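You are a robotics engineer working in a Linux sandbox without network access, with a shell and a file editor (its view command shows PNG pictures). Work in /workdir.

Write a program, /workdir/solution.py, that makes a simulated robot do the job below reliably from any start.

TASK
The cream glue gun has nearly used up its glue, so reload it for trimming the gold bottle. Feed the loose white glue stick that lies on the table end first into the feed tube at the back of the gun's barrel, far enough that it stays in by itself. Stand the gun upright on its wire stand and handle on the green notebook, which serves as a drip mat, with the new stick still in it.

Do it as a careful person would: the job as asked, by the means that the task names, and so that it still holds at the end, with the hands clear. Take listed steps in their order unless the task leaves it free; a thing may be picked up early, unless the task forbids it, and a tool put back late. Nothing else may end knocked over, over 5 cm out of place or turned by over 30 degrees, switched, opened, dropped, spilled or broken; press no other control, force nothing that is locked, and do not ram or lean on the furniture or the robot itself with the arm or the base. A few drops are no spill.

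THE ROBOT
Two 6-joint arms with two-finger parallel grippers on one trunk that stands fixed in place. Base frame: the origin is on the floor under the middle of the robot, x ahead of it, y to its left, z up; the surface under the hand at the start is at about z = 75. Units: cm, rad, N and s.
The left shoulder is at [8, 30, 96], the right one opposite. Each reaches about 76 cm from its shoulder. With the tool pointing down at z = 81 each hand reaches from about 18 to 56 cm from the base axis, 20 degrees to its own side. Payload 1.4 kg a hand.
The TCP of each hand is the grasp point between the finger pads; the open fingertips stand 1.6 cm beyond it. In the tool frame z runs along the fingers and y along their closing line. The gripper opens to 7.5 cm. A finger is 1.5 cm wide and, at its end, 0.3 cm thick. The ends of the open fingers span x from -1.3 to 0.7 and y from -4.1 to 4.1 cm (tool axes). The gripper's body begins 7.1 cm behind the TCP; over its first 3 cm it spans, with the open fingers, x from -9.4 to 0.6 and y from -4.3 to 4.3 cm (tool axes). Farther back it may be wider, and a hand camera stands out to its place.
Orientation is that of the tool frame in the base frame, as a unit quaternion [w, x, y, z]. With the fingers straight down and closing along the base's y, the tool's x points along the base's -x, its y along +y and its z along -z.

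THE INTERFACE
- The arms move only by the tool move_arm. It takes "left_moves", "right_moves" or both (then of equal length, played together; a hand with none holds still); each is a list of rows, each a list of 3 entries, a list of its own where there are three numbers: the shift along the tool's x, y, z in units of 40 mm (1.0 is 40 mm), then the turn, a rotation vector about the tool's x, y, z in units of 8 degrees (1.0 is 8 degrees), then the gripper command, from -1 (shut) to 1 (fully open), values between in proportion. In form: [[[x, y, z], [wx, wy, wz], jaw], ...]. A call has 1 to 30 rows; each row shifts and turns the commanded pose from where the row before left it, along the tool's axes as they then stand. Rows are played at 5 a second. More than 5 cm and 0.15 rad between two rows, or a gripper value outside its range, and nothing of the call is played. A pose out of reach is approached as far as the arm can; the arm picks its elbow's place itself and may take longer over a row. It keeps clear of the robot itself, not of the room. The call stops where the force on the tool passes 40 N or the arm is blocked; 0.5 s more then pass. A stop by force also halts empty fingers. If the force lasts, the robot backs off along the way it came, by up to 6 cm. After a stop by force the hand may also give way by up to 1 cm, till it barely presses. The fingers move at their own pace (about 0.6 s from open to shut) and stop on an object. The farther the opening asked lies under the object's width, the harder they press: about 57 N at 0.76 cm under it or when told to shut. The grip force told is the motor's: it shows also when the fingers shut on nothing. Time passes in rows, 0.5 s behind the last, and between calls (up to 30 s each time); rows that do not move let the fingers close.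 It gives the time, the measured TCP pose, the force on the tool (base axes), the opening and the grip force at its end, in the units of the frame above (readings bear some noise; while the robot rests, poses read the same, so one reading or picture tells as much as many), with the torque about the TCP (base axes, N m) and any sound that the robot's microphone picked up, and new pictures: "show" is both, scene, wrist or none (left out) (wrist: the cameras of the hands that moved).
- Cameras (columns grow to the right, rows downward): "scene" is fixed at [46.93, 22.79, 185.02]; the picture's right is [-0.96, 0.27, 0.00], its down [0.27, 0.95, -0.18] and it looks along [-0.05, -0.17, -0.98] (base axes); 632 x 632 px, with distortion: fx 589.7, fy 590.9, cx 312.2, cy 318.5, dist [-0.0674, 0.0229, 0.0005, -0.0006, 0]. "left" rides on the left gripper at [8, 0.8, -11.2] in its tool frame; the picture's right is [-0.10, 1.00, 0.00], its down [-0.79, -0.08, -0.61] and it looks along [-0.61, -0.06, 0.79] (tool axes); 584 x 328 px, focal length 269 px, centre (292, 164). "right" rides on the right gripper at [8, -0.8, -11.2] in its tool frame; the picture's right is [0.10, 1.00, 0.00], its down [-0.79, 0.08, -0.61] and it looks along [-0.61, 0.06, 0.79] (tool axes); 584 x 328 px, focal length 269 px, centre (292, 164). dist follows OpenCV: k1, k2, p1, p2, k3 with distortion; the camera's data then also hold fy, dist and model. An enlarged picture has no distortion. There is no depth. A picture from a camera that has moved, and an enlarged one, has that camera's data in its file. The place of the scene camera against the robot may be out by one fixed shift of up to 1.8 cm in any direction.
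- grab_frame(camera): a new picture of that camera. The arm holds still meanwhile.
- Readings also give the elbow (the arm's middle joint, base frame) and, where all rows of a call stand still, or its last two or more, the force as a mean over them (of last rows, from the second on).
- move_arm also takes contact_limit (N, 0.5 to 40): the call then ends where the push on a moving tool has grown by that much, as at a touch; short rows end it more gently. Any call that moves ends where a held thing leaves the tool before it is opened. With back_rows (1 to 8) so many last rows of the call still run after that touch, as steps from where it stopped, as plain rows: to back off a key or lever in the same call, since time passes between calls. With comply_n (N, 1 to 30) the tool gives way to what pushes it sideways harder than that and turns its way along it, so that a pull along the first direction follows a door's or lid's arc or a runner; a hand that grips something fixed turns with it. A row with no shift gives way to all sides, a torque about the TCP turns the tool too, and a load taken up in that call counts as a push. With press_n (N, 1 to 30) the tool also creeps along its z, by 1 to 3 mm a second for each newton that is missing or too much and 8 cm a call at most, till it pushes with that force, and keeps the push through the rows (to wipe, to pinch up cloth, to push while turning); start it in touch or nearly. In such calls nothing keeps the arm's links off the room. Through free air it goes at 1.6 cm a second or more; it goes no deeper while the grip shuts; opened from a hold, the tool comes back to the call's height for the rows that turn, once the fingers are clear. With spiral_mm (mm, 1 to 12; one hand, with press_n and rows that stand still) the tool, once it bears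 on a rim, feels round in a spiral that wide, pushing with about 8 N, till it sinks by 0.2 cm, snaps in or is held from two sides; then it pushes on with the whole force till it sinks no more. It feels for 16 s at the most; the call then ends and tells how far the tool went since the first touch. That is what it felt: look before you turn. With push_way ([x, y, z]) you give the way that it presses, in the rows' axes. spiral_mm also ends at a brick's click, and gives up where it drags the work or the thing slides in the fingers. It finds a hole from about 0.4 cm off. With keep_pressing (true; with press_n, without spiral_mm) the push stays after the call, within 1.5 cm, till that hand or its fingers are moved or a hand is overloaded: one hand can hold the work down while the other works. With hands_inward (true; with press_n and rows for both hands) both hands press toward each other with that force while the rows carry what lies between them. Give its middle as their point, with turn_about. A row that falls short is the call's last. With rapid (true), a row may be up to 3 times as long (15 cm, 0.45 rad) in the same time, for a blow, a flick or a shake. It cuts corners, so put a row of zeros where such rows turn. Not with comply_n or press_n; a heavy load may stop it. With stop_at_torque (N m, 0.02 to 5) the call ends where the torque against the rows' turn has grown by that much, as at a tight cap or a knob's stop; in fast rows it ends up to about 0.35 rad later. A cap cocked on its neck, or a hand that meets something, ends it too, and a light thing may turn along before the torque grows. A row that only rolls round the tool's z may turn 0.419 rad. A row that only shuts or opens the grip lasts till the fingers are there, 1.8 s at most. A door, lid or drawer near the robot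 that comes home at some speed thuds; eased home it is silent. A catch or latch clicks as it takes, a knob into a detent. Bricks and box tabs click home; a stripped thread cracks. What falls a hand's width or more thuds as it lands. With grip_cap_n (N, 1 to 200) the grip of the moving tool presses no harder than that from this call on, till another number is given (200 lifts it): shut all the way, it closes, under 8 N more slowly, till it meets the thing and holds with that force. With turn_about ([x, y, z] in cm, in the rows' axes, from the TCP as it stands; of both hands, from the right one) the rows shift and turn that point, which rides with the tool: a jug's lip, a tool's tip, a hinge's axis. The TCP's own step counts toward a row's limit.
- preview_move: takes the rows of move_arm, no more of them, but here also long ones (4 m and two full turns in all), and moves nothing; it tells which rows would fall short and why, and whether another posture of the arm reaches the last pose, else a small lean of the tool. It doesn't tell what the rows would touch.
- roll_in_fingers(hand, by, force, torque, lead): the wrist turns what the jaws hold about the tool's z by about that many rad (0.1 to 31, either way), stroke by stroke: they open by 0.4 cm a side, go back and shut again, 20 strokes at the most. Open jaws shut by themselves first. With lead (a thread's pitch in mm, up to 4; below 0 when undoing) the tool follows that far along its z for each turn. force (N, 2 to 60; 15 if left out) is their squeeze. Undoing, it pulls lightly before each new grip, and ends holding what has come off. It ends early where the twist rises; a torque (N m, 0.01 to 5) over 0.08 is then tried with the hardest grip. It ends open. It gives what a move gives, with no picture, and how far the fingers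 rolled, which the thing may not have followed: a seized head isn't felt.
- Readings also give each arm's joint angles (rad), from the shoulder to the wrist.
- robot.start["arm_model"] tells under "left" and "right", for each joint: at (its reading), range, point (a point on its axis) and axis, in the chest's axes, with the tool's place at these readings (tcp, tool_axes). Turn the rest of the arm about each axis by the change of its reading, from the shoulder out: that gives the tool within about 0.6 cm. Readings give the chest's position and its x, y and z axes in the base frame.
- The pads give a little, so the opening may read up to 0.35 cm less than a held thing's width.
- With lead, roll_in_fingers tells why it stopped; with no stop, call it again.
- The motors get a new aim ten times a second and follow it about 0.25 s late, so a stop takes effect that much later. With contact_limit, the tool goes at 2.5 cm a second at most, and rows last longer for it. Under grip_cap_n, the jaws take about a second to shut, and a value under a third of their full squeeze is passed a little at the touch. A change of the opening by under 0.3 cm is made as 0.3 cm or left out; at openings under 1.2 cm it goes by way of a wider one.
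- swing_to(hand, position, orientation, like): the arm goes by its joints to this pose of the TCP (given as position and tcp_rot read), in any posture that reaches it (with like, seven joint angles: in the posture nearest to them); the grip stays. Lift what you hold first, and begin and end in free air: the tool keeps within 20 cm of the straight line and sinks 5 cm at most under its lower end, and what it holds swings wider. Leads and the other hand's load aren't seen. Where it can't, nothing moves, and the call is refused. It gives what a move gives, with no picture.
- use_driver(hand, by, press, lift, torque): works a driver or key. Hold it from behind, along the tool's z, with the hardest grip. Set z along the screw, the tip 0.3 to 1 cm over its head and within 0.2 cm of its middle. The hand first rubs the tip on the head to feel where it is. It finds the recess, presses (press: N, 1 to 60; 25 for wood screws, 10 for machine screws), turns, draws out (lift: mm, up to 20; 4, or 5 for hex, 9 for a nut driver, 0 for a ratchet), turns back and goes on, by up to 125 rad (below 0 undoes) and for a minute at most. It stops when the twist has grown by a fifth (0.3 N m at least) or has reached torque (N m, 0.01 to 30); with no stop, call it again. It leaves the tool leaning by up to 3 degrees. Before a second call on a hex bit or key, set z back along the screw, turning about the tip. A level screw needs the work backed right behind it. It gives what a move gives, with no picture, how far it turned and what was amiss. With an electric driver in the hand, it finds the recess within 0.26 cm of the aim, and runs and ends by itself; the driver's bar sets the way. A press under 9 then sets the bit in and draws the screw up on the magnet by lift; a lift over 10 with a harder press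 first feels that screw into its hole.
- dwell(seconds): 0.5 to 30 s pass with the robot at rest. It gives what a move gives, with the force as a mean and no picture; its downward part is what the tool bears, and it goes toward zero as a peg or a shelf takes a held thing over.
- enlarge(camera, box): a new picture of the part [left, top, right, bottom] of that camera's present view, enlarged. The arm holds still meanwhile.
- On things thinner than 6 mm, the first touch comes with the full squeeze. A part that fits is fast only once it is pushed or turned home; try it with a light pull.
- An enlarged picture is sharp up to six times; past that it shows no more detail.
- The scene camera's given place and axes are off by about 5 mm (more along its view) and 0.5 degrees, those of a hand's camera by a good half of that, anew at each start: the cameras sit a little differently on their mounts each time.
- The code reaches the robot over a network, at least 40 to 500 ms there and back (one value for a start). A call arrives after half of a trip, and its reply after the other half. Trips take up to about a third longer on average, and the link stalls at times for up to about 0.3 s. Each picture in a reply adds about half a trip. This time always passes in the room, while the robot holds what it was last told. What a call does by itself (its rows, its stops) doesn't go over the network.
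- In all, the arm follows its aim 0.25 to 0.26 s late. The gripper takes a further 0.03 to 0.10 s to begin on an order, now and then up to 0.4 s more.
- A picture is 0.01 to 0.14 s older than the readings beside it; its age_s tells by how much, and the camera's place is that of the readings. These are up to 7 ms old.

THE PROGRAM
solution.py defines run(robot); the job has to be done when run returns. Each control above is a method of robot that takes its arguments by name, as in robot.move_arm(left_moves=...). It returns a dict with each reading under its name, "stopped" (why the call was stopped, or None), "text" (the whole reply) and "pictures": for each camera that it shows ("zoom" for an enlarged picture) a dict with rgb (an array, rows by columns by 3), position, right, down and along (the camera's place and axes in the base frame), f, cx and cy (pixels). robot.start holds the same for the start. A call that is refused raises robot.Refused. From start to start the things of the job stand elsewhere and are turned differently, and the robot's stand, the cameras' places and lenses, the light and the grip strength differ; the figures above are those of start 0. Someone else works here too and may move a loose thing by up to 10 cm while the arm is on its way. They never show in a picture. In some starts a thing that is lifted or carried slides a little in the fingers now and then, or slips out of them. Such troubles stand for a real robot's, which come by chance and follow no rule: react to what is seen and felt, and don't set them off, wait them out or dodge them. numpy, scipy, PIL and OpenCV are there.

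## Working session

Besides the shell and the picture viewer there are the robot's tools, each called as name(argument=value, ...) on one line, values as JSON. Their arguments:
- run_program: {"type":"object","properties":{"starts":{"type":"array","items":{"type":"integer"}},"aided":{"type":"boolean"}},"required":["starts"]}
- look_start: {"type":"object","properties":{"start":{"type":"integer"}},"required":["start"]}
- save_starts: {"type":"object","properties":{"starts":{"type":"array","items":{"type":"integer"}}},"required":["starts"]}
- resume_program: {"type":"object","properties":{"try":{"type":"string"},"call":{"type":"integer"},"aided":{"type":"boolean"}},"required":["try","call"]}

Start 0 reads:
time_s: 0.0
left_position: [39.69, 29.75, 88.49]
left_tcp_rot: [0.0, 0.004, 1.0, -0.003]
left_wrist_force: [-0.2, 0.7, 0.1]
left_wrist_torque: [0.0, 0.01, -0.01]
left_finger_gap: 7.5
left_grip_force: 0.0
left_joint angles: [0.005, 0.466, 0.0, 1.628, 1.047, 1.564, -0.003]
left_elbow: [19.91, 29.91, 119.6]
right_position: [39.65, -29.94, 88.43]
right_tcp_rot: [-0.001, -0.005, 1.0, -0.002]
right_wrist_force: [0.9, -0.1, -0.8]
right_wrist_torque: [0.04, 0.02, -0.01]
right_finger_gap: 7.5
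right_grip_force: 0.2
right_joint angles: [0.005, 0.468, 0.0, 1.63, 1.045, 1.576, -0.005]
right_elbow: [19.89, -29.92, 119.62]
chest position: [-0.01, 0.0, 95.98]
chest axes: [[1.0, 0.0, 0.0], [0.0, 1.0, 0.0], [0.0, 0.0, 1.0]]
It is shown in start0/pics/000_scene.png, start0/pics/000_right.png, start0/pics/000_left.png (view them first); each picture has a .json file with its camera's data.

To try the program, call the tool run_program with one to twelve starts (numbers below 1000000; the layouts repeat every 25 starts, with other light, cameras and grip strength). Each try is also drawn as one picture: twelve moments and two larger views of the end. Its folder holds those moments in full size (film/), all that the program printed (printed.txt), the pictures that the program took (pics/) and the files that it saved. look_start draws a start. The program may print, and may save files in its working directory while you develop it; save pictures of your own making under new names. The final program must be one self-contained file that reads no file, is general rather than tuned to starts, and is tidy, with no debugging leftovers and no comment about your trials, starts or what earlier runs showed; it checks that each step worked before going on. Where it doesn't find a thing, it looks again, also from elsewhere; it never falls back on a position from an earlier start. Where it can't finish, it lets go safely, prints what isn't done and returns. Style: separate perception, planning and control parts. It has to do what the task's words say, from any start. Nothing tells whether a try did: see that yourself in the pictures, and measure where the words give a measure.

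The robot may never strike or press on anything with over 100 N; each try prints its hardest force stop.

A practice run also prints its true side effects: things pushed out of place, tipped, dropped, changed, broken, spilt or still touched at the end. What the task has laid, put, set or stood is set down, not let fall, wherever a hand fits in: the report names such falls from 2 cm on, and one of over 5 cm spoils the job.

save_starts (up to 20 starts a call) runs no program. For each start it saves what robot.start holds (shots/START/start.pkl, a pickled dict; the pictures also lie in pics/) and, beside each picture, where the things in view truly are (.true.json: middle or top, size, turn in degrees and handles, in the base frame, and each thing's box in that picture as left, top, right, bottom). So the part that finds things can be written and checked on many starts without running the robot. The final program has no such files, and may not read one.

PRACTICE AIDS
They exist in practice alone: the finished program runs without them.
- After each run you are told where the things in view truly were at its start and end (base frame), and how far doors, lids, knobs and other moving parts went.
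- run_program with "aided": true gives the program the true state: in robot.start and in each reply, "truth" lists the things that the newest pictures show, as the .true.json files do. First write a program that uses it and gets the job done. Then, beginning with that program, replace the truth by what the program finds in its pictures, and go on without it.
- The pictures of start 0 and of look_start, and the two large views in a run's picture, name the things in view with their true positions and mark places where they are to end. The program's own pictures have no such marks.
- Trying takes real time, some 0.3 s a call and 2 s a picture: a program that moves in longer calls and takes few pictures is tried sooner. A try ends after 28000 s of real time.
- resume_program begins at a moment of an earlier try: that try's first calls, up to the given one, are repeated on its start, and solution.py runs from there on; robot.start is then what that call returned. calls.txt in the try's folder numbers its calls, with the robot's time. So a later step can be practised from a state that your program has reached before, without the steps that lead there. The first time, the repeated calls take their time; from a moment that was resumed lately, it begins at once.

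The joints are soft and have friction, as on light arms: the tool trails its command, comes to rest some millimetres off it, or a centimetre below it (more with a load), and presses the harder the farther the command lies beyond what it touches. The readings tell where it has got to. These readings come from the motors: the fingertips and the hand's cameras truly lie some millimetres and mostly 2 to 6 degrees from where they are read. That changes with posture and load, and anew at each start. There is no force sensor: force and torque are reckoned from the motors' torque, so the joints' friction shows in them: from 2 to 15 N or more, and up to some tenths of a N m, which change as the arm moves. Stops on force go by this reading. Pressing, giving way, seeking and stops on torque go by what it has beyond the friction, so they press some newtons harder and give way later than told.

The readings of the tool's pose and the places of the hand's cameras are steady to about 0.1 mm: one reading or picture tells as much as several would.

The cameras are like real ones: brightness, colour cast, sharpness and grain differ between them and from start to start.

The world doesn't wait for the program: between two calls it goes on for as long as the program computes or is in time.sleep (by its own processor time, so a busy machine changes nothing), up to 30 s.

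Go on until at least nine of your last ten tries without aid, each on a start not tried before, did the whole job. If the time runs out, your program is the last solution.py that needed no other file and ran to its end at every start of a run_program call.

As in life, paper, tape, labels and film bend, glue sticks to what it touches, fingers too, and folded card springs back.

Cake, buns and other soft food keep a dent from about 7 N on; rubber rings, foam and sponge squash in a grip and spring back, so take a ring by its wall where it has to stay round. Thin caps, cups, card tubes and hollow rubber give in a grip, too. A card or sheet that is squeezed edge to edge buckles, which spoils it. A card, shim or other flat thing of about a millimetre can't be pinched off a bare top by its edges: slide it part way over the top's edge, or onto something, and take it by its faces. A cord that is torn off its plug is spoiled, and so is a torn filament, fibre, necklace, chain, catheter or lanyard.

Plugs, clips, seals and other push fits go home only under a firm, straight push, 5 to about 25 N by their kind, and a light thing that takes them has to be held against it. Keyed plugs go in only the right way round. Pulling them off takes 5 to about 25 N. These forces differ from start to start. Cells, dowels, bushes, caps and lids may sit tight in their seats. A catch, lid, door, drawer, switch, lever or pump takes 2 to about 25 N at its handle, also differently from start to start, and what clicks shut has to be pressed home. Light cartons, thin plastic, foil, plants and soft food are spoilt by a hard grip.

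```bash
cd /workdir; ls -laR . | head -50; cat start0/pics/*.json; nproc; free -g; python3 -c "import numpy, scipy, cv2; print(numpy.__version__, scipy.__version__, cv2.__version__)"
```

```text
.:
total 16
drwxr-xr-x  4 agent agent 4096 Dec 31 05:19 .
drwxr-xr-x 22 root  root  4096 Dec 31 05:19 ..
drwxr-xr-x  2 agent agent 4096 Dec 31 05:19 pics
drwxr-xr-x  3 agent agent 4096 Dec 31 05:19 start0

./pics:
total 8
drwxr-xr-x 2 agent agent 4096 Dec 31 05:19 .
drwxr-xr-x 4 agent agent 4096 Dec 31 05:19 ..

./start0:
total 12
drwxr-xr-x 3 agent agent 4096 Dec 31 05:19 .
drwxr-xr-x 4 agent agent 4096 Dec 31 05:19 ..
drwxr-xr-x 2 agent agent 4096 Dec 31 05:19 pics

./start0/pics:
total 1068
drwxr-xr-x 2 agent agent   4096 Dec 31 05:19 .
drwxr-xr-x 3 agent agent   4096 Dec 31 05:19 ..
-rw-r--r-- 1 agent agent    195 Jan  1  1970 000_left.json
-rw-r--r-- 1 agent agent 264939 Jan  1  1970 000_left.png
-rw-r--r-- 1 agent agent    196 Jan  1  1970 000_right.json
-rw-r--r-- 1 agent agent 250016 Jan  1  1970 000_right.png
-rw-r--r-- 1 agent agent    272 Jan  1  1970 000_scene.json
-rw-r--r-- 1 agent agent 549153 Jan  1  1970 000_scene.png
{"position": [31.83, 30.62, 99.6], "right": [0.1063, 0.9943, -0.0059], "down": [0.7861, -0.0802, 0.6129], "along": [0.6089, -0.0698, -0.7901], "f": 268.9, "cx": 292.0, "cy": 164.0, "age_s": 0.08}{"position": [31.7, -30.72, 99.48], "right": [-0.1071, 0.9942, -0.0059], "down": [0.7865, 0.0883, 0.6112], "along": [0.6082, 0.0609, -0.7914], "f": 268.9, "cx": 292.0, "cy": 164.0, "age_s": 0.073}{"position": [46.93, 22.79, 185.02], "right": [-0.962, 0.273, 0.0], "down": [0.2686, 0.9464, -0.1794], "along": [-0.049, -0.1726, -0.9838], "f": 589.7, "cx": 312.2, "cy": 318.5, "fy": 590.9, "dist": [-0.0674, 0.0229, 0.0005, -0.0006, 0], "model": "radial", "age_s":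 0.092}2
               total        used        free      shared  buff/cache   available
Mem:               3           0           3           0           0           3
Swap:              0           0           0
2.3.5 1.16.1 4.12.0
```

View /workdir/start0/pics/000_scene.png

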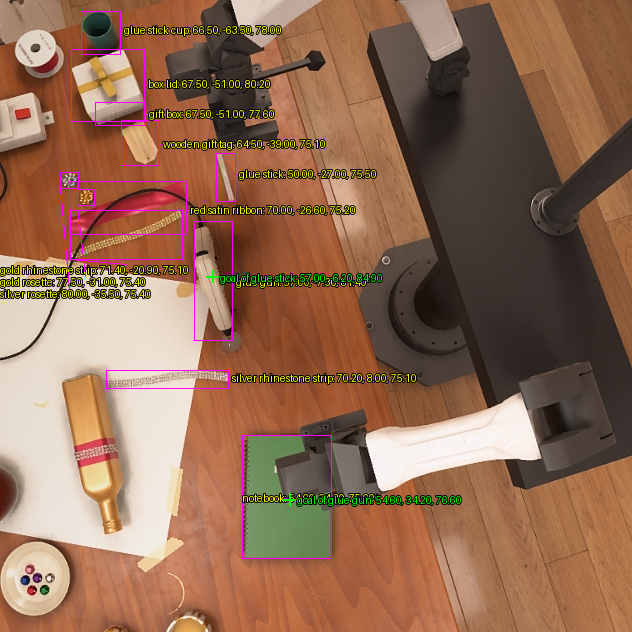

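View /workdir/start0/pics/000_right.png

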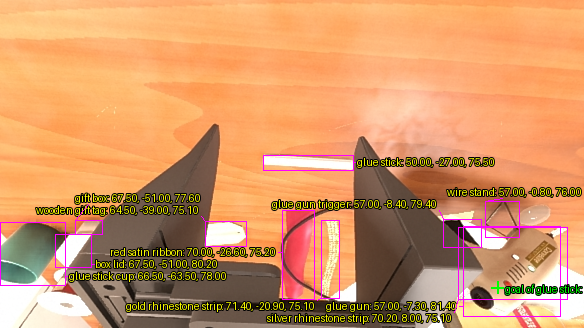

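View /workdir/start0/pics/000_left.png

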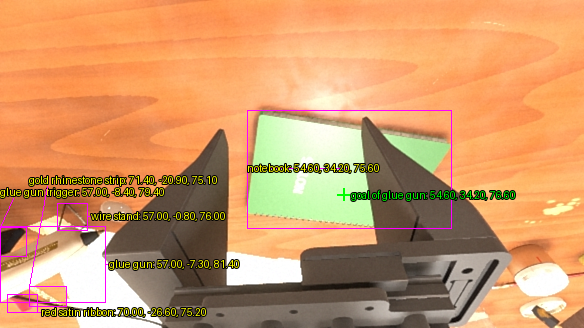

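save_starts(starts=[0,1,2,3,4,5,6,7,8,9,10,11,12])

```text
shots/0: start.pkl, pics/000_scene.true.json, pics/000_right.true.json, pics/000_left.true.json
shots/1: start.pkl, pics/000_scene.true.json, pics/000_right.true.json, pics/000_left.true.json
shots/2: start.pkl, pics/000_scene.true.json, pics/000_right.true.json, pics/000_left.true.json
shots/3: start.pkl, pics/000_scene.true.json, pics/000_right.true.json, pics/000_left.true.json
shots/4: start.pkl, pics/000_scene.true.json, pics/000_right.true.json, pics/000_left.true.json
shots/5: start.pkl, pics/000_scene.true.json, pics/000_right.true.json, pics/000_left.true.json
shots/6: start.pkl, pics/000_scene.true.json, pics/000_right.true.json, pics/000_left.true.json
shots/7: start.pkl, pics/000_scene.true.json, pics/000_right.true.json, pics/000_left.true.json
shots/8: start.pkl, pics/000_scene.true.json, pics/000_right.true.json, pics/000_left.true.json
shots/9: start.pkl, pics/000_scene.true.json, pics/000_right.true.json, pics/000_left.true.json
shots/10: start.pkl, pics/000_scene.true.json, pics/000_right.true.json, pics/000_left.true.json
shots/11: start.pkl, pics/000_scene.true.json, pics/000_right.true.json, pics/000_left.true.json
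shots/12: start.pkl, pics/000_scene.true.json, pics/000_right.true.json, pics/000_left.true.json
```

```bash
cd /workdir; ls -R shots/0; cat shots/0/pics/000_scene.true.json; echo; python3 -c "
import pickle
d=pickle.load(open('shots/0/start.pkl','rb'))
for k,v in d.items():
    if k=='pictures':
        for c,p in v.items(): print(c,{a:(b if a!='rgb' else b.shape) for a,b in p.items()})
    else: print(k,repr(v))
"
```

```text
shots/0:
pics
start.pkl

shots/0/pics:
000_left.json
000_left.png
000_left.true.json
000_right.json
000_right.png
000_right.true.json
000_scene.json
000_scene.png
000_scene.true.json
{"time_s": 0.0, "things": [{"name": "glue stick", "centre": [50.0, -27.0, 75.5], "size": [1.1, 1.1, 10.0], "yaw": 0.0, "tilt": 90, "foot_top_z": [74.9, 76.2], "box": [216, 153, 235, 201]}, {"name": "glue gun feed tube", "top": [57.0, -6.2, 84.9], "size": [1.3, 1.3], "yaw": 0.0}, {"name": "glue gun", "centre": [57.0, -7.3, 81.4], "size": [24.0, 3.6, 12.8], "yaw": -90.0, "tilt": 0, "foot_top_z": [75.0, 87.8], "handles": [[57.0, -13.4, 79.2]], "box": [194, 221, 232, 340]}, {"name": "notebook", "centre": [54.6, 34.2, 75.6], "size": [15.5, 21.0, 1.3], "yaw": 164.0, "tilt": 0, "foot_top_z": [75.0, 76.3], "box": [242, 435, 331, 558]}, {"name": "glue gun trigger", "centre": [57.0, -8.4, 79.4], "handles": [[57.0, -6.9, 78.6]], "moves": "slides", "axis": [0.0, -0.86, 0.52], "now": -0.0, "shut_open": [0.0, 1.4]}, {"name": "wooden gift tag", "centre": [64.5, -39.0, 75.1], "size": [9.0, 4.8, 0.3], "yaw": -78.0, "tilt": 0, "foot_top_z": [75.0, 75.3], "box": [121, 120, 159, 165]}, {"name": "red satin ribbon", "centre": [70.0, -26.6, 75.2], "corners": [[81.4, -27.5, 75.7], [81.4, -24.2, 75.1], [58.4, -25.2, 75.0], [58.7, -28.9, 75.0]], "top_z": 76.2, "own_corners": [[58.4, -25.2, 75.0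], [58.7, -28.9, 75.0], [81.4, -27.5, 75.7], [81.4, -24.2, 75.1]], "lies_open": 1.0, "box": [69, 181, 186, 234]}, {"name": "gold rhinestone strip", "centre": [71.4, -20.9, 75.1], "corners": [[82.9, -20.7, 75.1], [82.7, -19.2, 75.1], [60.1, -21.8, 75.1], [60.3, -23.2, 75.1]], "top_z": 75.1, "own_corners": [[60.1, -21.8, 75.1], [60.3, -23.2, 75.1], [82.9, -20.7, 75.1], [82.7, -19.2, 75.1]], "lies_open": 1.0, "box": [70, 210, 182, 259]}, {"name": "box lid", "centre": [67.5, -51.0, 80.2], "size": [10.9, 10.9, 5.2], "yaw": -84.0, "tilt": 0, "foot_top_z": [77.6, 82.8], "box": [71, 49, 144, 121]}, {"name": "wire stand", "centre": [57.0, -0.8, 76.0], "handles": [[57.0, -0.9, 75.2]], "moves": "turns", "axis": [1.0, 0.0, 0.0], "pivot": [57.0, -0.6, 78.7], "now": -0.0, "shut_open": [0.0, 62.0]}, {"name": "gift box", "centre": [67.5, -51.0, 77.6], "size": [10.1, 10.1, 5.2], "yaw": -84.0, "tilt": 0, "foot_top_z": [75.0, 80.2], "box": [95, 102, 145, 125]}, {"name": "silver rhinestone strip", "centre": [70.2, 8.0, 75.1], "corners": [[81.5, 6.6, 75.1], [59.6, 11.7, 75.1], [59.2, 10.2, 75.1], [81.1, 5.1, 75.1]], "top_z": 75.1, "own_corners": [[59.6, 11.7, 75.1], [59.2, 10.2, 75.1], [81.1, 5.1, 75.1], [81.5, 6.6, 75.1]], "lies_open": 1.0, "box": [106, 370, 228, 388]}, {"name": "gold rosette", "centre": [77.5, -31.0, 75.4], "size": [3.4, 3.4, 0.7], "yaw": -80.0, "tilt": 0, "foot_top_z": [75.0, 75.7], "box": [77, 189, 94, 205]}, {"name": "silver rosette", "centre": [80.0, -35.5, 75.4], "size": [3.4, 3.4, 0.7], "yaw": -60.0, "tilt": 0, "foot_top_z": [75.0, 75.7], "box": [60, 172, 78, 188]}, {"name": "glue stick cup", "centre": [66.5, -63.5, 78.0], "size": [6.0, 5.7, 6.0], "yaw": -90.0, "tilt": 0, "foot_top_z": [75.0, 81.0], "box": [81, 11, 120, 54]}]}
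stopped None
text 'time_s: 0.0\nleft_position: [39.69, 29.75, 88.49]\nleft_tcp_rot: [0.0, 0.004, 1.0, -0.003]\nleft_wrist_force: [-0.2, 0.7, 0.1]\nleft_wrist_torque: [0.0, 0.01, -0.01]\nleft_finger_gap: 7.5\nleft_grip_force: 0.0\nleft_joint angles: [0.005, 0.466, 0.0, 1.628, 1.047, 1.564, -0.003]\nleft_elbow: [19.91, 29.91, 119.6]\nright_position: [39.65, -29.94, 88.43]\nright_tcp_rot: [-0.001, -0.005, 1.0, -0.002]\nright_wrist_force: [0.9, -0.1, -0.8]\nright_wrist_torque: [0.04, 0.02, -0.01]\nright_finger_gap: 7.5\nright_grip_force: 0.2\nright_joint angles: [0.005, 0.468, 0.0, 1.63, 1.045, 1.576, -0.005]\nright_elbow: [19.89, -29.92, 119.62]\nchest position: [-0.01, 0.0, 95.98]\nchest axes: [[1.0, 0.0, 0.0], [0.0, 1.0, 0.0], [0.0, 0.0, 1.0]]'
time_s 0.0
left_position [39.69, 29.75, 88.49]
left_tcp_rot [0.0, 0.004, 1.0, -0.003]
left_wrist_force [-0.2, 0.7, 0.1]
left_wrist_torque [0.0, 0.01, -0.01]
left_finger_gap 7.5
left_grip_force 0.0
left_joint angles [0.005, 0.466, 0.0, 1.628, 1.047, 1.564, -0.003]
left_elbow [19.91, 29.91, 119.6]
right_position [39.65, -29.94, 88.43]
right_tcp_rot [-0.001, -0.005, 1.0, -0.002]
right_wrist_force [0.9, -0.1, -0.8]
right_wrist_torque [0.04, 0.02, -0.01]
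right_finger_gap 7.5
right_grip_force 0.2
right_joint angles [0.005, 0.468, 0.0, 1.63, 1.045, 1.576, -0.005]
right_elbow [19.89, -29.92, 119.62]
chest position [-0.01, 0.0, 95.98]
chest axes [[1.0, 0.0, 0.0], [0.0, 1.0, 0.0], [0.0, 0.0, 1.0]]
scene {'position': array([ 46.93,  22.79, 185.02]), 'right': array([-0.962,  0.273,  0.   ]), 'down': array([ 0.2686,  0.9464, -0.1794]), 'along': array([-0.049 , -0.1726, -0.9838]), 'f': 589.7, 'cx': 312.2, 'cy': 318.5, 'fy': 590.9, 'dist': array([-0.0674,  0.0229,  0.0005, -0.0006,  0.    ]), 'model': 'radial', 'age_s': 0.092, 'rgb': (632, 632, 3)}
right {'position': array([ 31.7 , -30.72,  99.48]), 'right': array([-0.1071,  0.9942, -0.0059]), 'down': array([0.7865, 0.0883, 0.6112]), 'along': array([ 0.6082,  0.0609, -0.7914]), 'f': 268.9, 'cx': 292.0, 'cy': 164.0, 'age_s': 0.073, 'rgb': (328, 584, 3)}
left {'position': array([31.83, 30.62, 99.6 ]), 'right': array([ 0.1063,  0.9943, -0.0059]), 'down': array([ 0.7861, -0.0802,  0.6129]), 'along': array([ 0.6089, -0.0698, -0.7901]), 'f': 268.9, 'cx': 292.0, 'cy': 164.0, 'age_s': 0.08, 'rgb': (328, 584, 3)}
arm_model {'left': {'at': [0.00489, 0.46635, 0.0, 1.62787, 1.04755, 1.56469, -0.00401], 'range': [[-2.58309, 3.01942], [-1.53589, 2.05949], [0.0, 0.0], [0.03491, 3.05433], [-1.53589, 1.53589], [0.03491, 3.10669], [-2.05949, 2.05949]], 'point': [[6.0, 30.0, -4.09], [8.0, 29.99, 0.0], [8.0, 29.99, 0.0], [19.87, 29.93, 23.58], [44.09, 29.81, 16.53], [48.04, 29.8, 9.13], [44.09, 29.79, 5.6]], 'axis': [[0.0, 0.0, -1.0], [0.0049, 1.0, 0.0], [0.0, 0.0, 0.0], [0.0049, 1.0, 0.0], [0.0049, 1.0, 0.0], [1.0, -0.0049, -0.0001], [0.0001, 0.0062, 1.0]], 'slides': [False, False, False, False, False, False, False], 'tcp': [39.68, 29.75, -7.5], 'tool_axes': [[-1.0, 0.0089, 0.0001], [0.0089, 0.9999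, -0.0062], [-0.0001, -0.0062, -1.0]]}, 'right': {'at': [0.00506, 0.46705, 0.0, 1.63049, 1.04545, 1.5769, -0.00454], 'range': [[-2.58309, 3.01942], [-1.53589, 2.05949], [0.0, 0.0], [0.03491, 3.05433], [-1.53589, 1.53589], [0.03491, 3.10669], [-2.05949, 2.05949]], 'point': [[6.0, -30.0, -4.09], [8.0, -29.99, 0.0], [8.0, -29.99, 0.0], [19.88, -29.93, 23.57], [44.08, -29.8, 16.45], [48.02, -29.79, 9.04], [44.07, -29.83, 5.52]], 'axis': [[0.0, 0.0, 1.0], [-0.0051, 1.0, 0.0], [0.0, 0.0, 0.0], [-0.0051, 1.0, 0.0], [-0.0051, 1.0, 0.0], [-1.0, -0.0051, 0.0013], [-0.0013, -0.006, -1.0]], 'slides': [False, False, False, False, False, False, False], 'tcp': [39.65, -29.95, -7.58], 'tool_axes': [[-1.0, -0.0096, 0.0013], [-0.0096, 0.9999, -0.006], [-0.0013, -0.006, -1.0]]}}
```

```bash
cd /workdir; python3 -c "
import json,pickle
from PIL import Image
for s in range(13):
    t=json.load(open(f'shots/{s}/pics/000_scene.true.json'))['things']
    d=pickle.load(open(f'shots/{s}/start.pkl','rb'))
    print(s, 'cam',d['pictures']['scene']['position'],d['pictures']['scene']['along'],d['pictures']['scene']['f'],d['pictures']['scene']['rgb'].shape, d['left_position'],d['right_position'],d['chest position'])
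    for x in t:
        if x['name'] in('glue stick','glue gun','notebook','glue gun feed tube','wire stand'): print('   ',{k:v for k,v in x.items() if k not in('box',)})
ims=[Image.fromarray(pickle.load(open(f'shots/{s}/start.pkl','rb'))['pictures']['scene']['rgb']) for s in range(12)]
for k in range(2):
  W=Image.new('RGB',(632*3,632*2))
  for i in range(6): W.paste(ims[k*6+i].resize((632,632)),(632*(i%3),632*(i//3)))
  W.save(f'pics/m{k}.png')
"
```

```text
0 cam [ 46.93  22.79 185.02] [-0.049  -0.1726 -0.9838] 589.7 (632, 632, 3) [39.69, 29.75, 88.49] [39.65, -29.94, 88.43] [-0.01, 0.0, 95.98]
    {'name': 'glue stick', 'centre': [50.0, -27.0, 75.5], 'size': [1.1, 1.1, 10.0], 'yaw': 0.0, 'tilt': 90, 'foot_top_z': [74.9, 76.2]}
    {'name': 'glue gun feed tube', 'top': [57.0, -6.2, 84.9], 'size': [1.3, 1.3], 'yaw': 0.0}
    {'name': 'glue gun', 'centre': [57.0, -7.3, 81.4], 'size': [24.0, 3.6, 12.8], 'yaw': -90.0, 'tilt': 0, 'foot_top_z': [75.0, 87.8], 'handles': [[57.0, -13.4, 79.2]]}
    {'name': 'notebook', 'centre': [54.6, 34.2, 75.6], 'size': [15.5, 21.0, 1.3], 'yaw': 164.0, 'tilt': 0, 'foot_top_z': [75.0, 76.3]}
    {'name': 'wire stand', 'centre': [57.0, -0.8, 76.0], 'handles': [[57.0, -0.9, 75.2]], 'moves': 'turns', 'axis': [1.0, 0.0, 0.0], 'pivot': [57.0, -0.6, 78.7], 'now': -0.0, 'shut_open': [0.0, 62.0]}
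1 cam [ 19.97  41.22 216.51] [ 0.149  -0.2561 -0.9551] 786.8 (632, 632, 3) [39.81, 30.33, 88.5] [39.9, -30.08, 88.44] [0.01, 0.01, 96.0]
    {'name': 'glue stick', 'centre': [45.0, -27.0, 75.5], 'size': [1.1, 1.1, 10.0], 'yaw': 0.0, 'tilt': 90, 'foot_top_z': [74.9, 76.2]}
    {'name': 'glue gun feed tube', 'top': [52.0, -6.2, 84.9], 'size': [1.3, 1.3], 'yaw': 0.0}
    {'name': 'glue gun', 'centre': [52.0, -7.3, 81.4], 'size': [24.0, 3.6, 12.8], 'yaw': -90.0, 'tilt': 0, 'foot_top_z': [75.0, 87.8], 'handles': [[52.0, -13.4, 79.2]]}
    {'name': 'notebook', 'centre': [55.2, 37.8, 75.6], 'size': [15.5, 21.0, 1.3], 'yaw': -155.0, 'tilt': 0, 'foot_top_z': [75.0, 76.3]}
    {'name': 'wire stand', 'centre': [52.0, -0.8, 76.0], 'handles': [[52.0, -0.9, 75.2]], 'moves': 'turns', 'axis': [1.0, 0.0, 0.0], 'pivot': [52.0, -0.6, 78.7], 'now': -0.0, 'shut_open': [0.0, 62.0]}
2 cam [ 15.2   15.51 178.65] [ 0.2628 -0.2393 -0.9347] 733.4 (632, 632, 3) [39.94, 29.67, 88.51] [39.74, -30.26, 88.46] [0.01, -0.0, 96.0]
    {'name': 'glue stick', 'centre': [45.0, -27.0, 75.5], 'size': [1.1, 1.1, 10.0], 'yaw': 0.0, 'tilt': 90, 'foot_top_z': [74.9, 76.2]}
    {'name': 'glue gun feed tube', 'top': [52.0, -6.2, 84.9], 'size': [1.3, 1.3], 'yaw': 0.0}
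    {'name': 'glue gun', 'centre': [52.0, -7.3, 81.4], 'size': [24.0, 3.6, 12.8], 'yaw': -90.0, 'tilt': 0, 'foot_top_z': [75.0, 87.8], 'handles': [[52.0, -13.4, 79.2]]}
    {'name': 'notebook', 'centre': [45.8, 27.0, 75.6], 'size': [15.5, 21.0, 1.3], 'yaw': 114.0, 'tilt': 0, 'foot_top_z': [75.0, 76.3]}
    {'name': 'wire stand', 'centre': [52.0, -0.8, 76.0], 'handles': [[52.0, -0.9, 75.2]], 'moves': 'turns', 'axis': [1.0, 0.0, 0.0], 'pivot': [52.0, -0.6, 78.7], 'now': -0.0, 'shut_open': [0.0, 62.0]}
3 cam [ 29.66   2.44 181.79] [ 0.1437 -0.029  -0.9892] 656.2 (632, 632, 3) [39.78, 29.76, 88.53] [39.78, -30.01, 88.42] [0.01, -0.01, 95.99]
    {'name': 'glue stick', 'centre': [45.0, -27.0, 75.5], 'size': [1.1, 1.1, 10.0], 'yaw': 0.0, 'tilt': 90, 'foot_top_z': [74.9, 76.2]}
    {'name': 'glue gun feed tube', 'top': [52.0, -6.2, 84.9], 'size': [1.3, 1.3], 'yaw': 0.0}
    {'name': 'glue gun', 'centre': [52.0, -7.3, 81.4], 'size': [24.0, 3.6, 12.8], 'yaw': -90.0, 'tilt': 0, 'foot_top_z': [75.0, 87.8], 'handles': [[52.0, -13.4, 79.2]]}
    {'name': 'notebook', 'centre': [47.3, 25.0, 75.6], 'size': [15.5, 21.0, 1.3], 'yaw': -122.0, 'tilt': 0, 'foot_top_z': [75.0, 76.3]}
    {'name': 'wire stand', 'centre': [52.0, -0.8, 76.0], 'handles': [[52.0, -0.9, 75.2]], 'moves': 'turns', 'axis': [1.0, 0.0, 0.0], 'pivot': [52.0, -0.6, 78.7], 'now': -0.0, 'shut_open': [0.0, 62.0]}
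4 cam [ 61.43   3.73 183.25] [-0.1223 -0.0302 -0.992 ] 659.4 (632, 632, 3) [39.92, 30.07, 88.51] [39.85, -30.29, 88.44] [-0.01, -0.02, 96.03]
    {'name': 'glue stick', 'centre': [55.0, -27.0, 75.5], 'size': [1.1, 1.1, 10.0], 'yaw': 0.0, 'tilt': 90, 'foot_top_z': [74.9, 76.2]}
    {'name': 'glue gun feed tube', 'top': [62.0, -6.2, 84.9], 'size': [1.3, 1.3], 'yaw': 0.0}
    {'name': 'glue gun', 'centre': [62.0, -7.3, 81.4], 'size': [24.0, 3.6, 12.8], 'yaw': -90.0, 'tilt': 0, 'foot_top_z': [75.0, 87.8], 'handles': [[62.0, -13.4, 79.2]]}
    {'name': 'notebook', 'centre': [65.1, 27.7, 75.6], 'size': [15.5, 21.0, 1.3], 'yaw': -46.0, 'tilt': 0, 'foot_top_z': [75.0, 76.3]}
    {'name': 'wire stand', 'centre': [62.0, -0.8, 76.0], 'handles': [[62.0, -0.9, 75.2]], 'moves': 'turns', 'axis': [1.0, 0.0, 0.0], 'pivot': [62.0, -0.6, 78.7], 'now': -0.0, 'shut_open': [0.0, 62.0]}
5 cam [ 37.7    7.05 181.67] [-0.0899 -0.0465 -0.9949] 687.9 (632, 632, 3) [39.82, 29.74, 88.59] [39.72, -29.87, 88.48] [0.0, -0.0, 96.02]
    {'name': 'glue stick', 'centre': [45.0, -27.0, 75.5], 'size': [1.1, 1.1, 10.0], 'yaw': 0.0, 'tilt': 90, 'foot_top_z': [74.9, 76.2]}
    {'name': 'glue gun feed tube', 'top': [52.0, -6.2, 84.9], 'size': [1.3, 1.3], 'yaw': 0.0}
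    {'name': 'glue gun', 'centre': [52.0, -7.3, 81.4], 'size': [24.0, 3.6, 12.8], 'yaw': -90.0, 'tilt': 0, 'foot_top_z': [75.0, 87.8], 'handles': [[52.0, -13.4, 79.2]]}
    {'name': 'notebook', 'centre': [42.1, 24.2, 75.6], 'size': [15.5, 21.0, 1.3], 'yaw': 100.0, 'tilt': 0, 'foot_top_z': [75.0, 76.3]}
    {'name': 'wire stand', 'centre': [52.0, -0.8, 76.0], 'handles': [[52.0, -0.9, 75.2]], 'moves': 'turns', 'axis': [1.0, 0.0, 0.0], 'pivot': [52.0, -0.6, 78.7], 'now': -0.0, 'shut_open': [0.0, 62.0]}
6 cam [ 26.16  -3.86 179.3 ] [ 0.244   0.0818 -0.9663] 582.4 (632, 632, 3) [39.64, 30.06, 88.49] [39.85, -30.29, 88.43] [-0.0, -0.01, 95.99]
    {'name': 'glue stick', 'centre': [55.0, -27.0, 75.5], 'size': [1.1, 1.1, 10.0], 'yaw': 0.0, 'tilt': 90, 'foot_top_z': [74.9, 76.2]}
    {'name': 'glue gun feed tube', 'top': [62.0, -6.2, 84.9], 'size': [1.3, 1.3], 'yaw': 0.0}
    {'name': 'glue gun', 'centre': [62.0, -7.3, 81.4], 'size': [24.0, 3.6, 12.8], 'yaw': -90.0, 'tilt': 0, 'foot_top_z': [75.0, 87.8], 'handles': [[62.0, -13.4, 79.2]]}
    {'name': 'notebook', 'centre': [60.3, 31.1, 75.6], 'size': [15.5, 21.0, 1.3], 'yaw': 91.0, 'tilt': 0, 'foot_top_z': [75.0, 76.3]}
    {'name': 'wire stand', 'centre': [62.0, -0.8, 76.0], 'handles': [[62.0, -0.9, 75.2]], 'moves': 'turns', 'axis': [1.0, 0.0, 0.0], 'pivot': [62.0, -0.6, 78.7], 'now': -0.0, 'shut_open': [0.0, 62.0]}
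7 cam [ 79.86  -9.66 213.82] [-0.2827  0.071  -0.9566] 786.8 (632, 632, 3) [39.73, 29.97, 88.58] [39.75, -29.94, 88.45] [-0.01, 0.0, 95.98]
    {'name': 'glue stick', 'centre': [50.0, -27.0, 75.5], 'size': [1.1, 1.1, 10.0], 'yaw': 0.0, 'tilt': 90, 'foot_top_z': [74.9, 76.2]}
    {'name': 'glue gun feed tube', 'top': [57.0, -6.2, 84.9], 'size': [1.3, 1.3], 'yaw': 0.0}
    {'name': 'glue gun', 'centre': [57.0, -7.3, 81.4], 'size': [24.0, 3.6, 12.8], 'yaw': -90.0, 'tilt': 0, 'foot_top_z': [75.0, 87.8], 'handles': [[57.0, -13.4, 79.2]]}
    {'name': 'notebook', 'centre': [47.5, 31.4, 75.6], 'size': [15.5, 21.0, 1.3], 'yaw': -48.0, 'tilt': 0, 'foot_top_z': [75.0, 76.3]}
    {'name': 'wire stand', 'centre': [57.0, -0.8, 76.0], 'handles': [[57.0, -0.9, 75.2]], 'moves': 'turns', 'axis': [1.0, 0.0, 0.0], 'pivot': [57.0, -0.6, 78.7], 'now': -0.0, 'shut_open': [0.0, 62.0]}
8 cam [ 62.45  28.24 175.8 ] [-0.2338 -0.2807 -0.9309] 668.9 (632, 632, 3) [39.77, 30.1, 88.57] [39.76, -29.95, 88.45] [-0.0, 0.0, 96.0]
    {'name': 'glue stick', 'centre': [50.0, -27.0, 75.5], 'size': [1.1, 1.1, 10.0], 'yaw': 0.0, 'tilt': 90, 'foot_top_z': [74.9, 76.2]}
    {'name': 'glue gun feed tube', 'top': [57.0, -6.2, 84.9], 'size': [1.3, 1.3], 'yaw': 0.0}
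    {'name': 'glue gun', 'centre': [57.0, -7.3, 81.4], 'size': [24.0, 3.6, 12.8], 'yaw': -90.0, 'tilt': 0, 'foot_top_z': [75.0, 87.8], 'handles': [[57.0, -13.4, 79.2]]}
    {'name': 'notebook', 'centre': [56.6, 24.5, 75.6], 'size': [15.5, 21.0, 1.3], 'yaw': -7.0, 'tilt': 0, 'foot_top_z': [75.0, 76.3]}
    {'name': 'wire stand', 'centre': [57.0, -0.8, 76.0], 'handles': [[57.0, -0.9, 75.2]], 'moves': 'turns', 'axis': [1.0, 0.0, 0.0], 'pivot': [57.0, -0.6, 78.7], 'now': -0.0, 'shut_open': [0.0, 62.0]}
9 cam [ 42.91  21.63 184.39] [ 0.0355 -0.177  -0.9836] 573.9 (632, 632, 3) [39.83, 30.13, 88.6] [39.36, -30.08, 88.46] [-0.01, -0.0, 95.99]
    {'name': 'glue stick', 'centre': [55.0, -27.0, 75.5], 'size': [1.1, 1.1, 10.0], 'yaw': 0.0, 'tilt': 90, 'foot_top_z': [74.9, 76.2]}
    {'name': 'glue gun feed tube', 'top': [62.0, -6.2, 84.9], 'size': [1.3, 1.3], 'yaw': 0.0}
    {'name': 'glue gun', 'centre': [62.0, -7.3, 81.4], 'size': [24.0, 3.6, 12.8], 'yaw': -90.0, 'tilt': 0, 'foot_top_z': [75.0, 87.8], 'handles': [[62.0, -13.4, 79.2]]}
    {'name': 'notebook', 'centre': [58.6, 32.6, 75.6], 'size': [15.5, 21.0, 1.3], 'yaw': -39.0, 'tilt': 0, 'foot_top_z': [75.0, 76.3]}
    {'name': 'wire stand', 'centre': [62.0, -0.8, 76.0], 'handles': [[62.0, -0.9, 75.2]], 'moves': 'turns', 'axis': [1.0, 0.0, 0.0], 'pivot': [62.0, -0.6, 78.7], 'now': -0.0, 'shut_open': [0.0, 62.0]}
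10 cam [6.4180e+01 1.8000e-01 1.8199e+02] [-0.221   0.031  -0.9748] 630.1 (632, 632, 3) [39.64, 29.77, 88.52] [39.64, -29.95, 88.43] [-0.01, 0.0, 95.99]
    {'name': 'glue stick', 'centre': [50.0, -27.0, 75.5], 'size': [1.1, 1.1, 10.0], 'yaw': 0.0, 'tilt': 90, 'foot_top_z': [74.9, 76.2]}
    {'name': 'glue gun feed tube', 'top': [57.0, -6.2, 84.9], 'size': [1.3, 1.3], 'yaw': 0.0}
    {'name': 'glue gun', 'centre': [57.0, -7.3, 81.4], 'size': [24.0, 3.6, 12.8], 'yaw': -90.0, 'tilt': 0, 'foot_top_z': [75.0, 87.8], 'handles': [[57.0, -13.4, 79.2]]}
    {'name': 'notebook', 'centre': [56.0, 29.0, 75.6], 'size': [15.5, 21.0, 1.3], 'yaw': 17.0, 'tilt': 0, 'foot_top_z': [75.0, 76.3]}
    {'name': 'wire stand', 'centre': [57.0, -0.8, 76.0], 'handles': [[57.0, -0.9, 75.2]], 'moves': 'turns', 'axis': [1.0, 0.0, 0.0], 'pivot': [57.0, -0.6, 78.7], 'now': -0.0, 'shut_open': [0.0, 62.0]}
11 cam [ 51.27  26.6  183.17] [-0.0859 -0.2144 -0.973 ] 582.4 (632, 632, 3) [39.84, 30.14, 88.56] [39.75, -29.96, 88.42] [-0.02, 0.01, 95.99]
    {'name': 'glue stick', 'centre': [50.0, -27.0, 75.5], 'size': [1.1, 1.1, 10.0], 'yaw': 0.0, 'tilt': 90, 'foot_top_z': [74.9, 76.2]}
    {'name': 'glue gun feed tube', 'top': [57.0, -6.2, 84.9], 'size': [1.3, 1.3], 'yaw': 0.0}
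    {'name': 'glue gun', 'centre': [57.0, -7.3, 81.4], 'size': [24.0, 3.6, 12.8], 'yaw': -90.0, 'tilt': 0, 'foot_top_z': [75.0, 87.8], 'handles': [[57.0, -13.4, 79.2]]}
    {'name': 'notebook', 'centre': [58.3, 33.6, 75.6], 'size': [15.5, 21.0, 1.3], 'yaw': -7.0, 'tilt': 0, 'foot_top_z': [75.0, 76.3]}
    {'name': 'wire stand', 'centre': [57.0, -0.8, 76.0], 'handles': [[57.0, -0.9, 75.2]], 'moves': 'turns', 'axis': [1.0, 0.0, 0.0], 'pivot': [57.0, -0.6, 78.7], 'now': -0.0, 'shut_open': [0.0, 62.0]}
12 cam [ 59.06  21.85 183.58] [-0.2224 -0.1523 -0.963 ] 568.4 (632, 632, 3) [39.55, 29.83, 88.85] [39.4, -29.91, 88.45] [-0.01, -0.01, 96.0]
    {'name': 'glue stick', 'centre': [50.0, -27.0, 75.5], 'size': [1.1, 1.1, 10.0], 'yaw': 0.0, 'tilt': 90, 'foot_top_z': [74.9, 76.2]}
    {'name': 'glue gun feed tube', 'top': [57.0, -6.2, 84.9], 'size': [1.3, 1.3], 'yaw': 0.0}
    {'name': 'glue gun', 'centre': [57.0, -7.3, 81.4], 'size': [24.0, 3.6, 12.8], 'yaw': -90.0, 'tilt': 0, 'foot_top_z': [75.0, 87.8], 'handles': [[57.0, -13.4, 79.2]]}
    {'name': 'notebook', 'centre': [49.0, 37.8, 75.6], 'size': [15.5, 21.0, 1.3], 'yaw': -89.0, 'tilt': 0, 'foot_top_z': [75.0, 76.3]}
    {'name': 'wire stand', 'centre': [57.0, -0.8, 76.0], 'handles': [[57.0, -0.9, 75.2]], 'moves': 'turns', 'axis': [1.0, 0.0, 0.0], 'pivot': [57.0, -0.6, 78.7], 'now': -0.0, 'shut_open': [0.0, 62.0]}
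```

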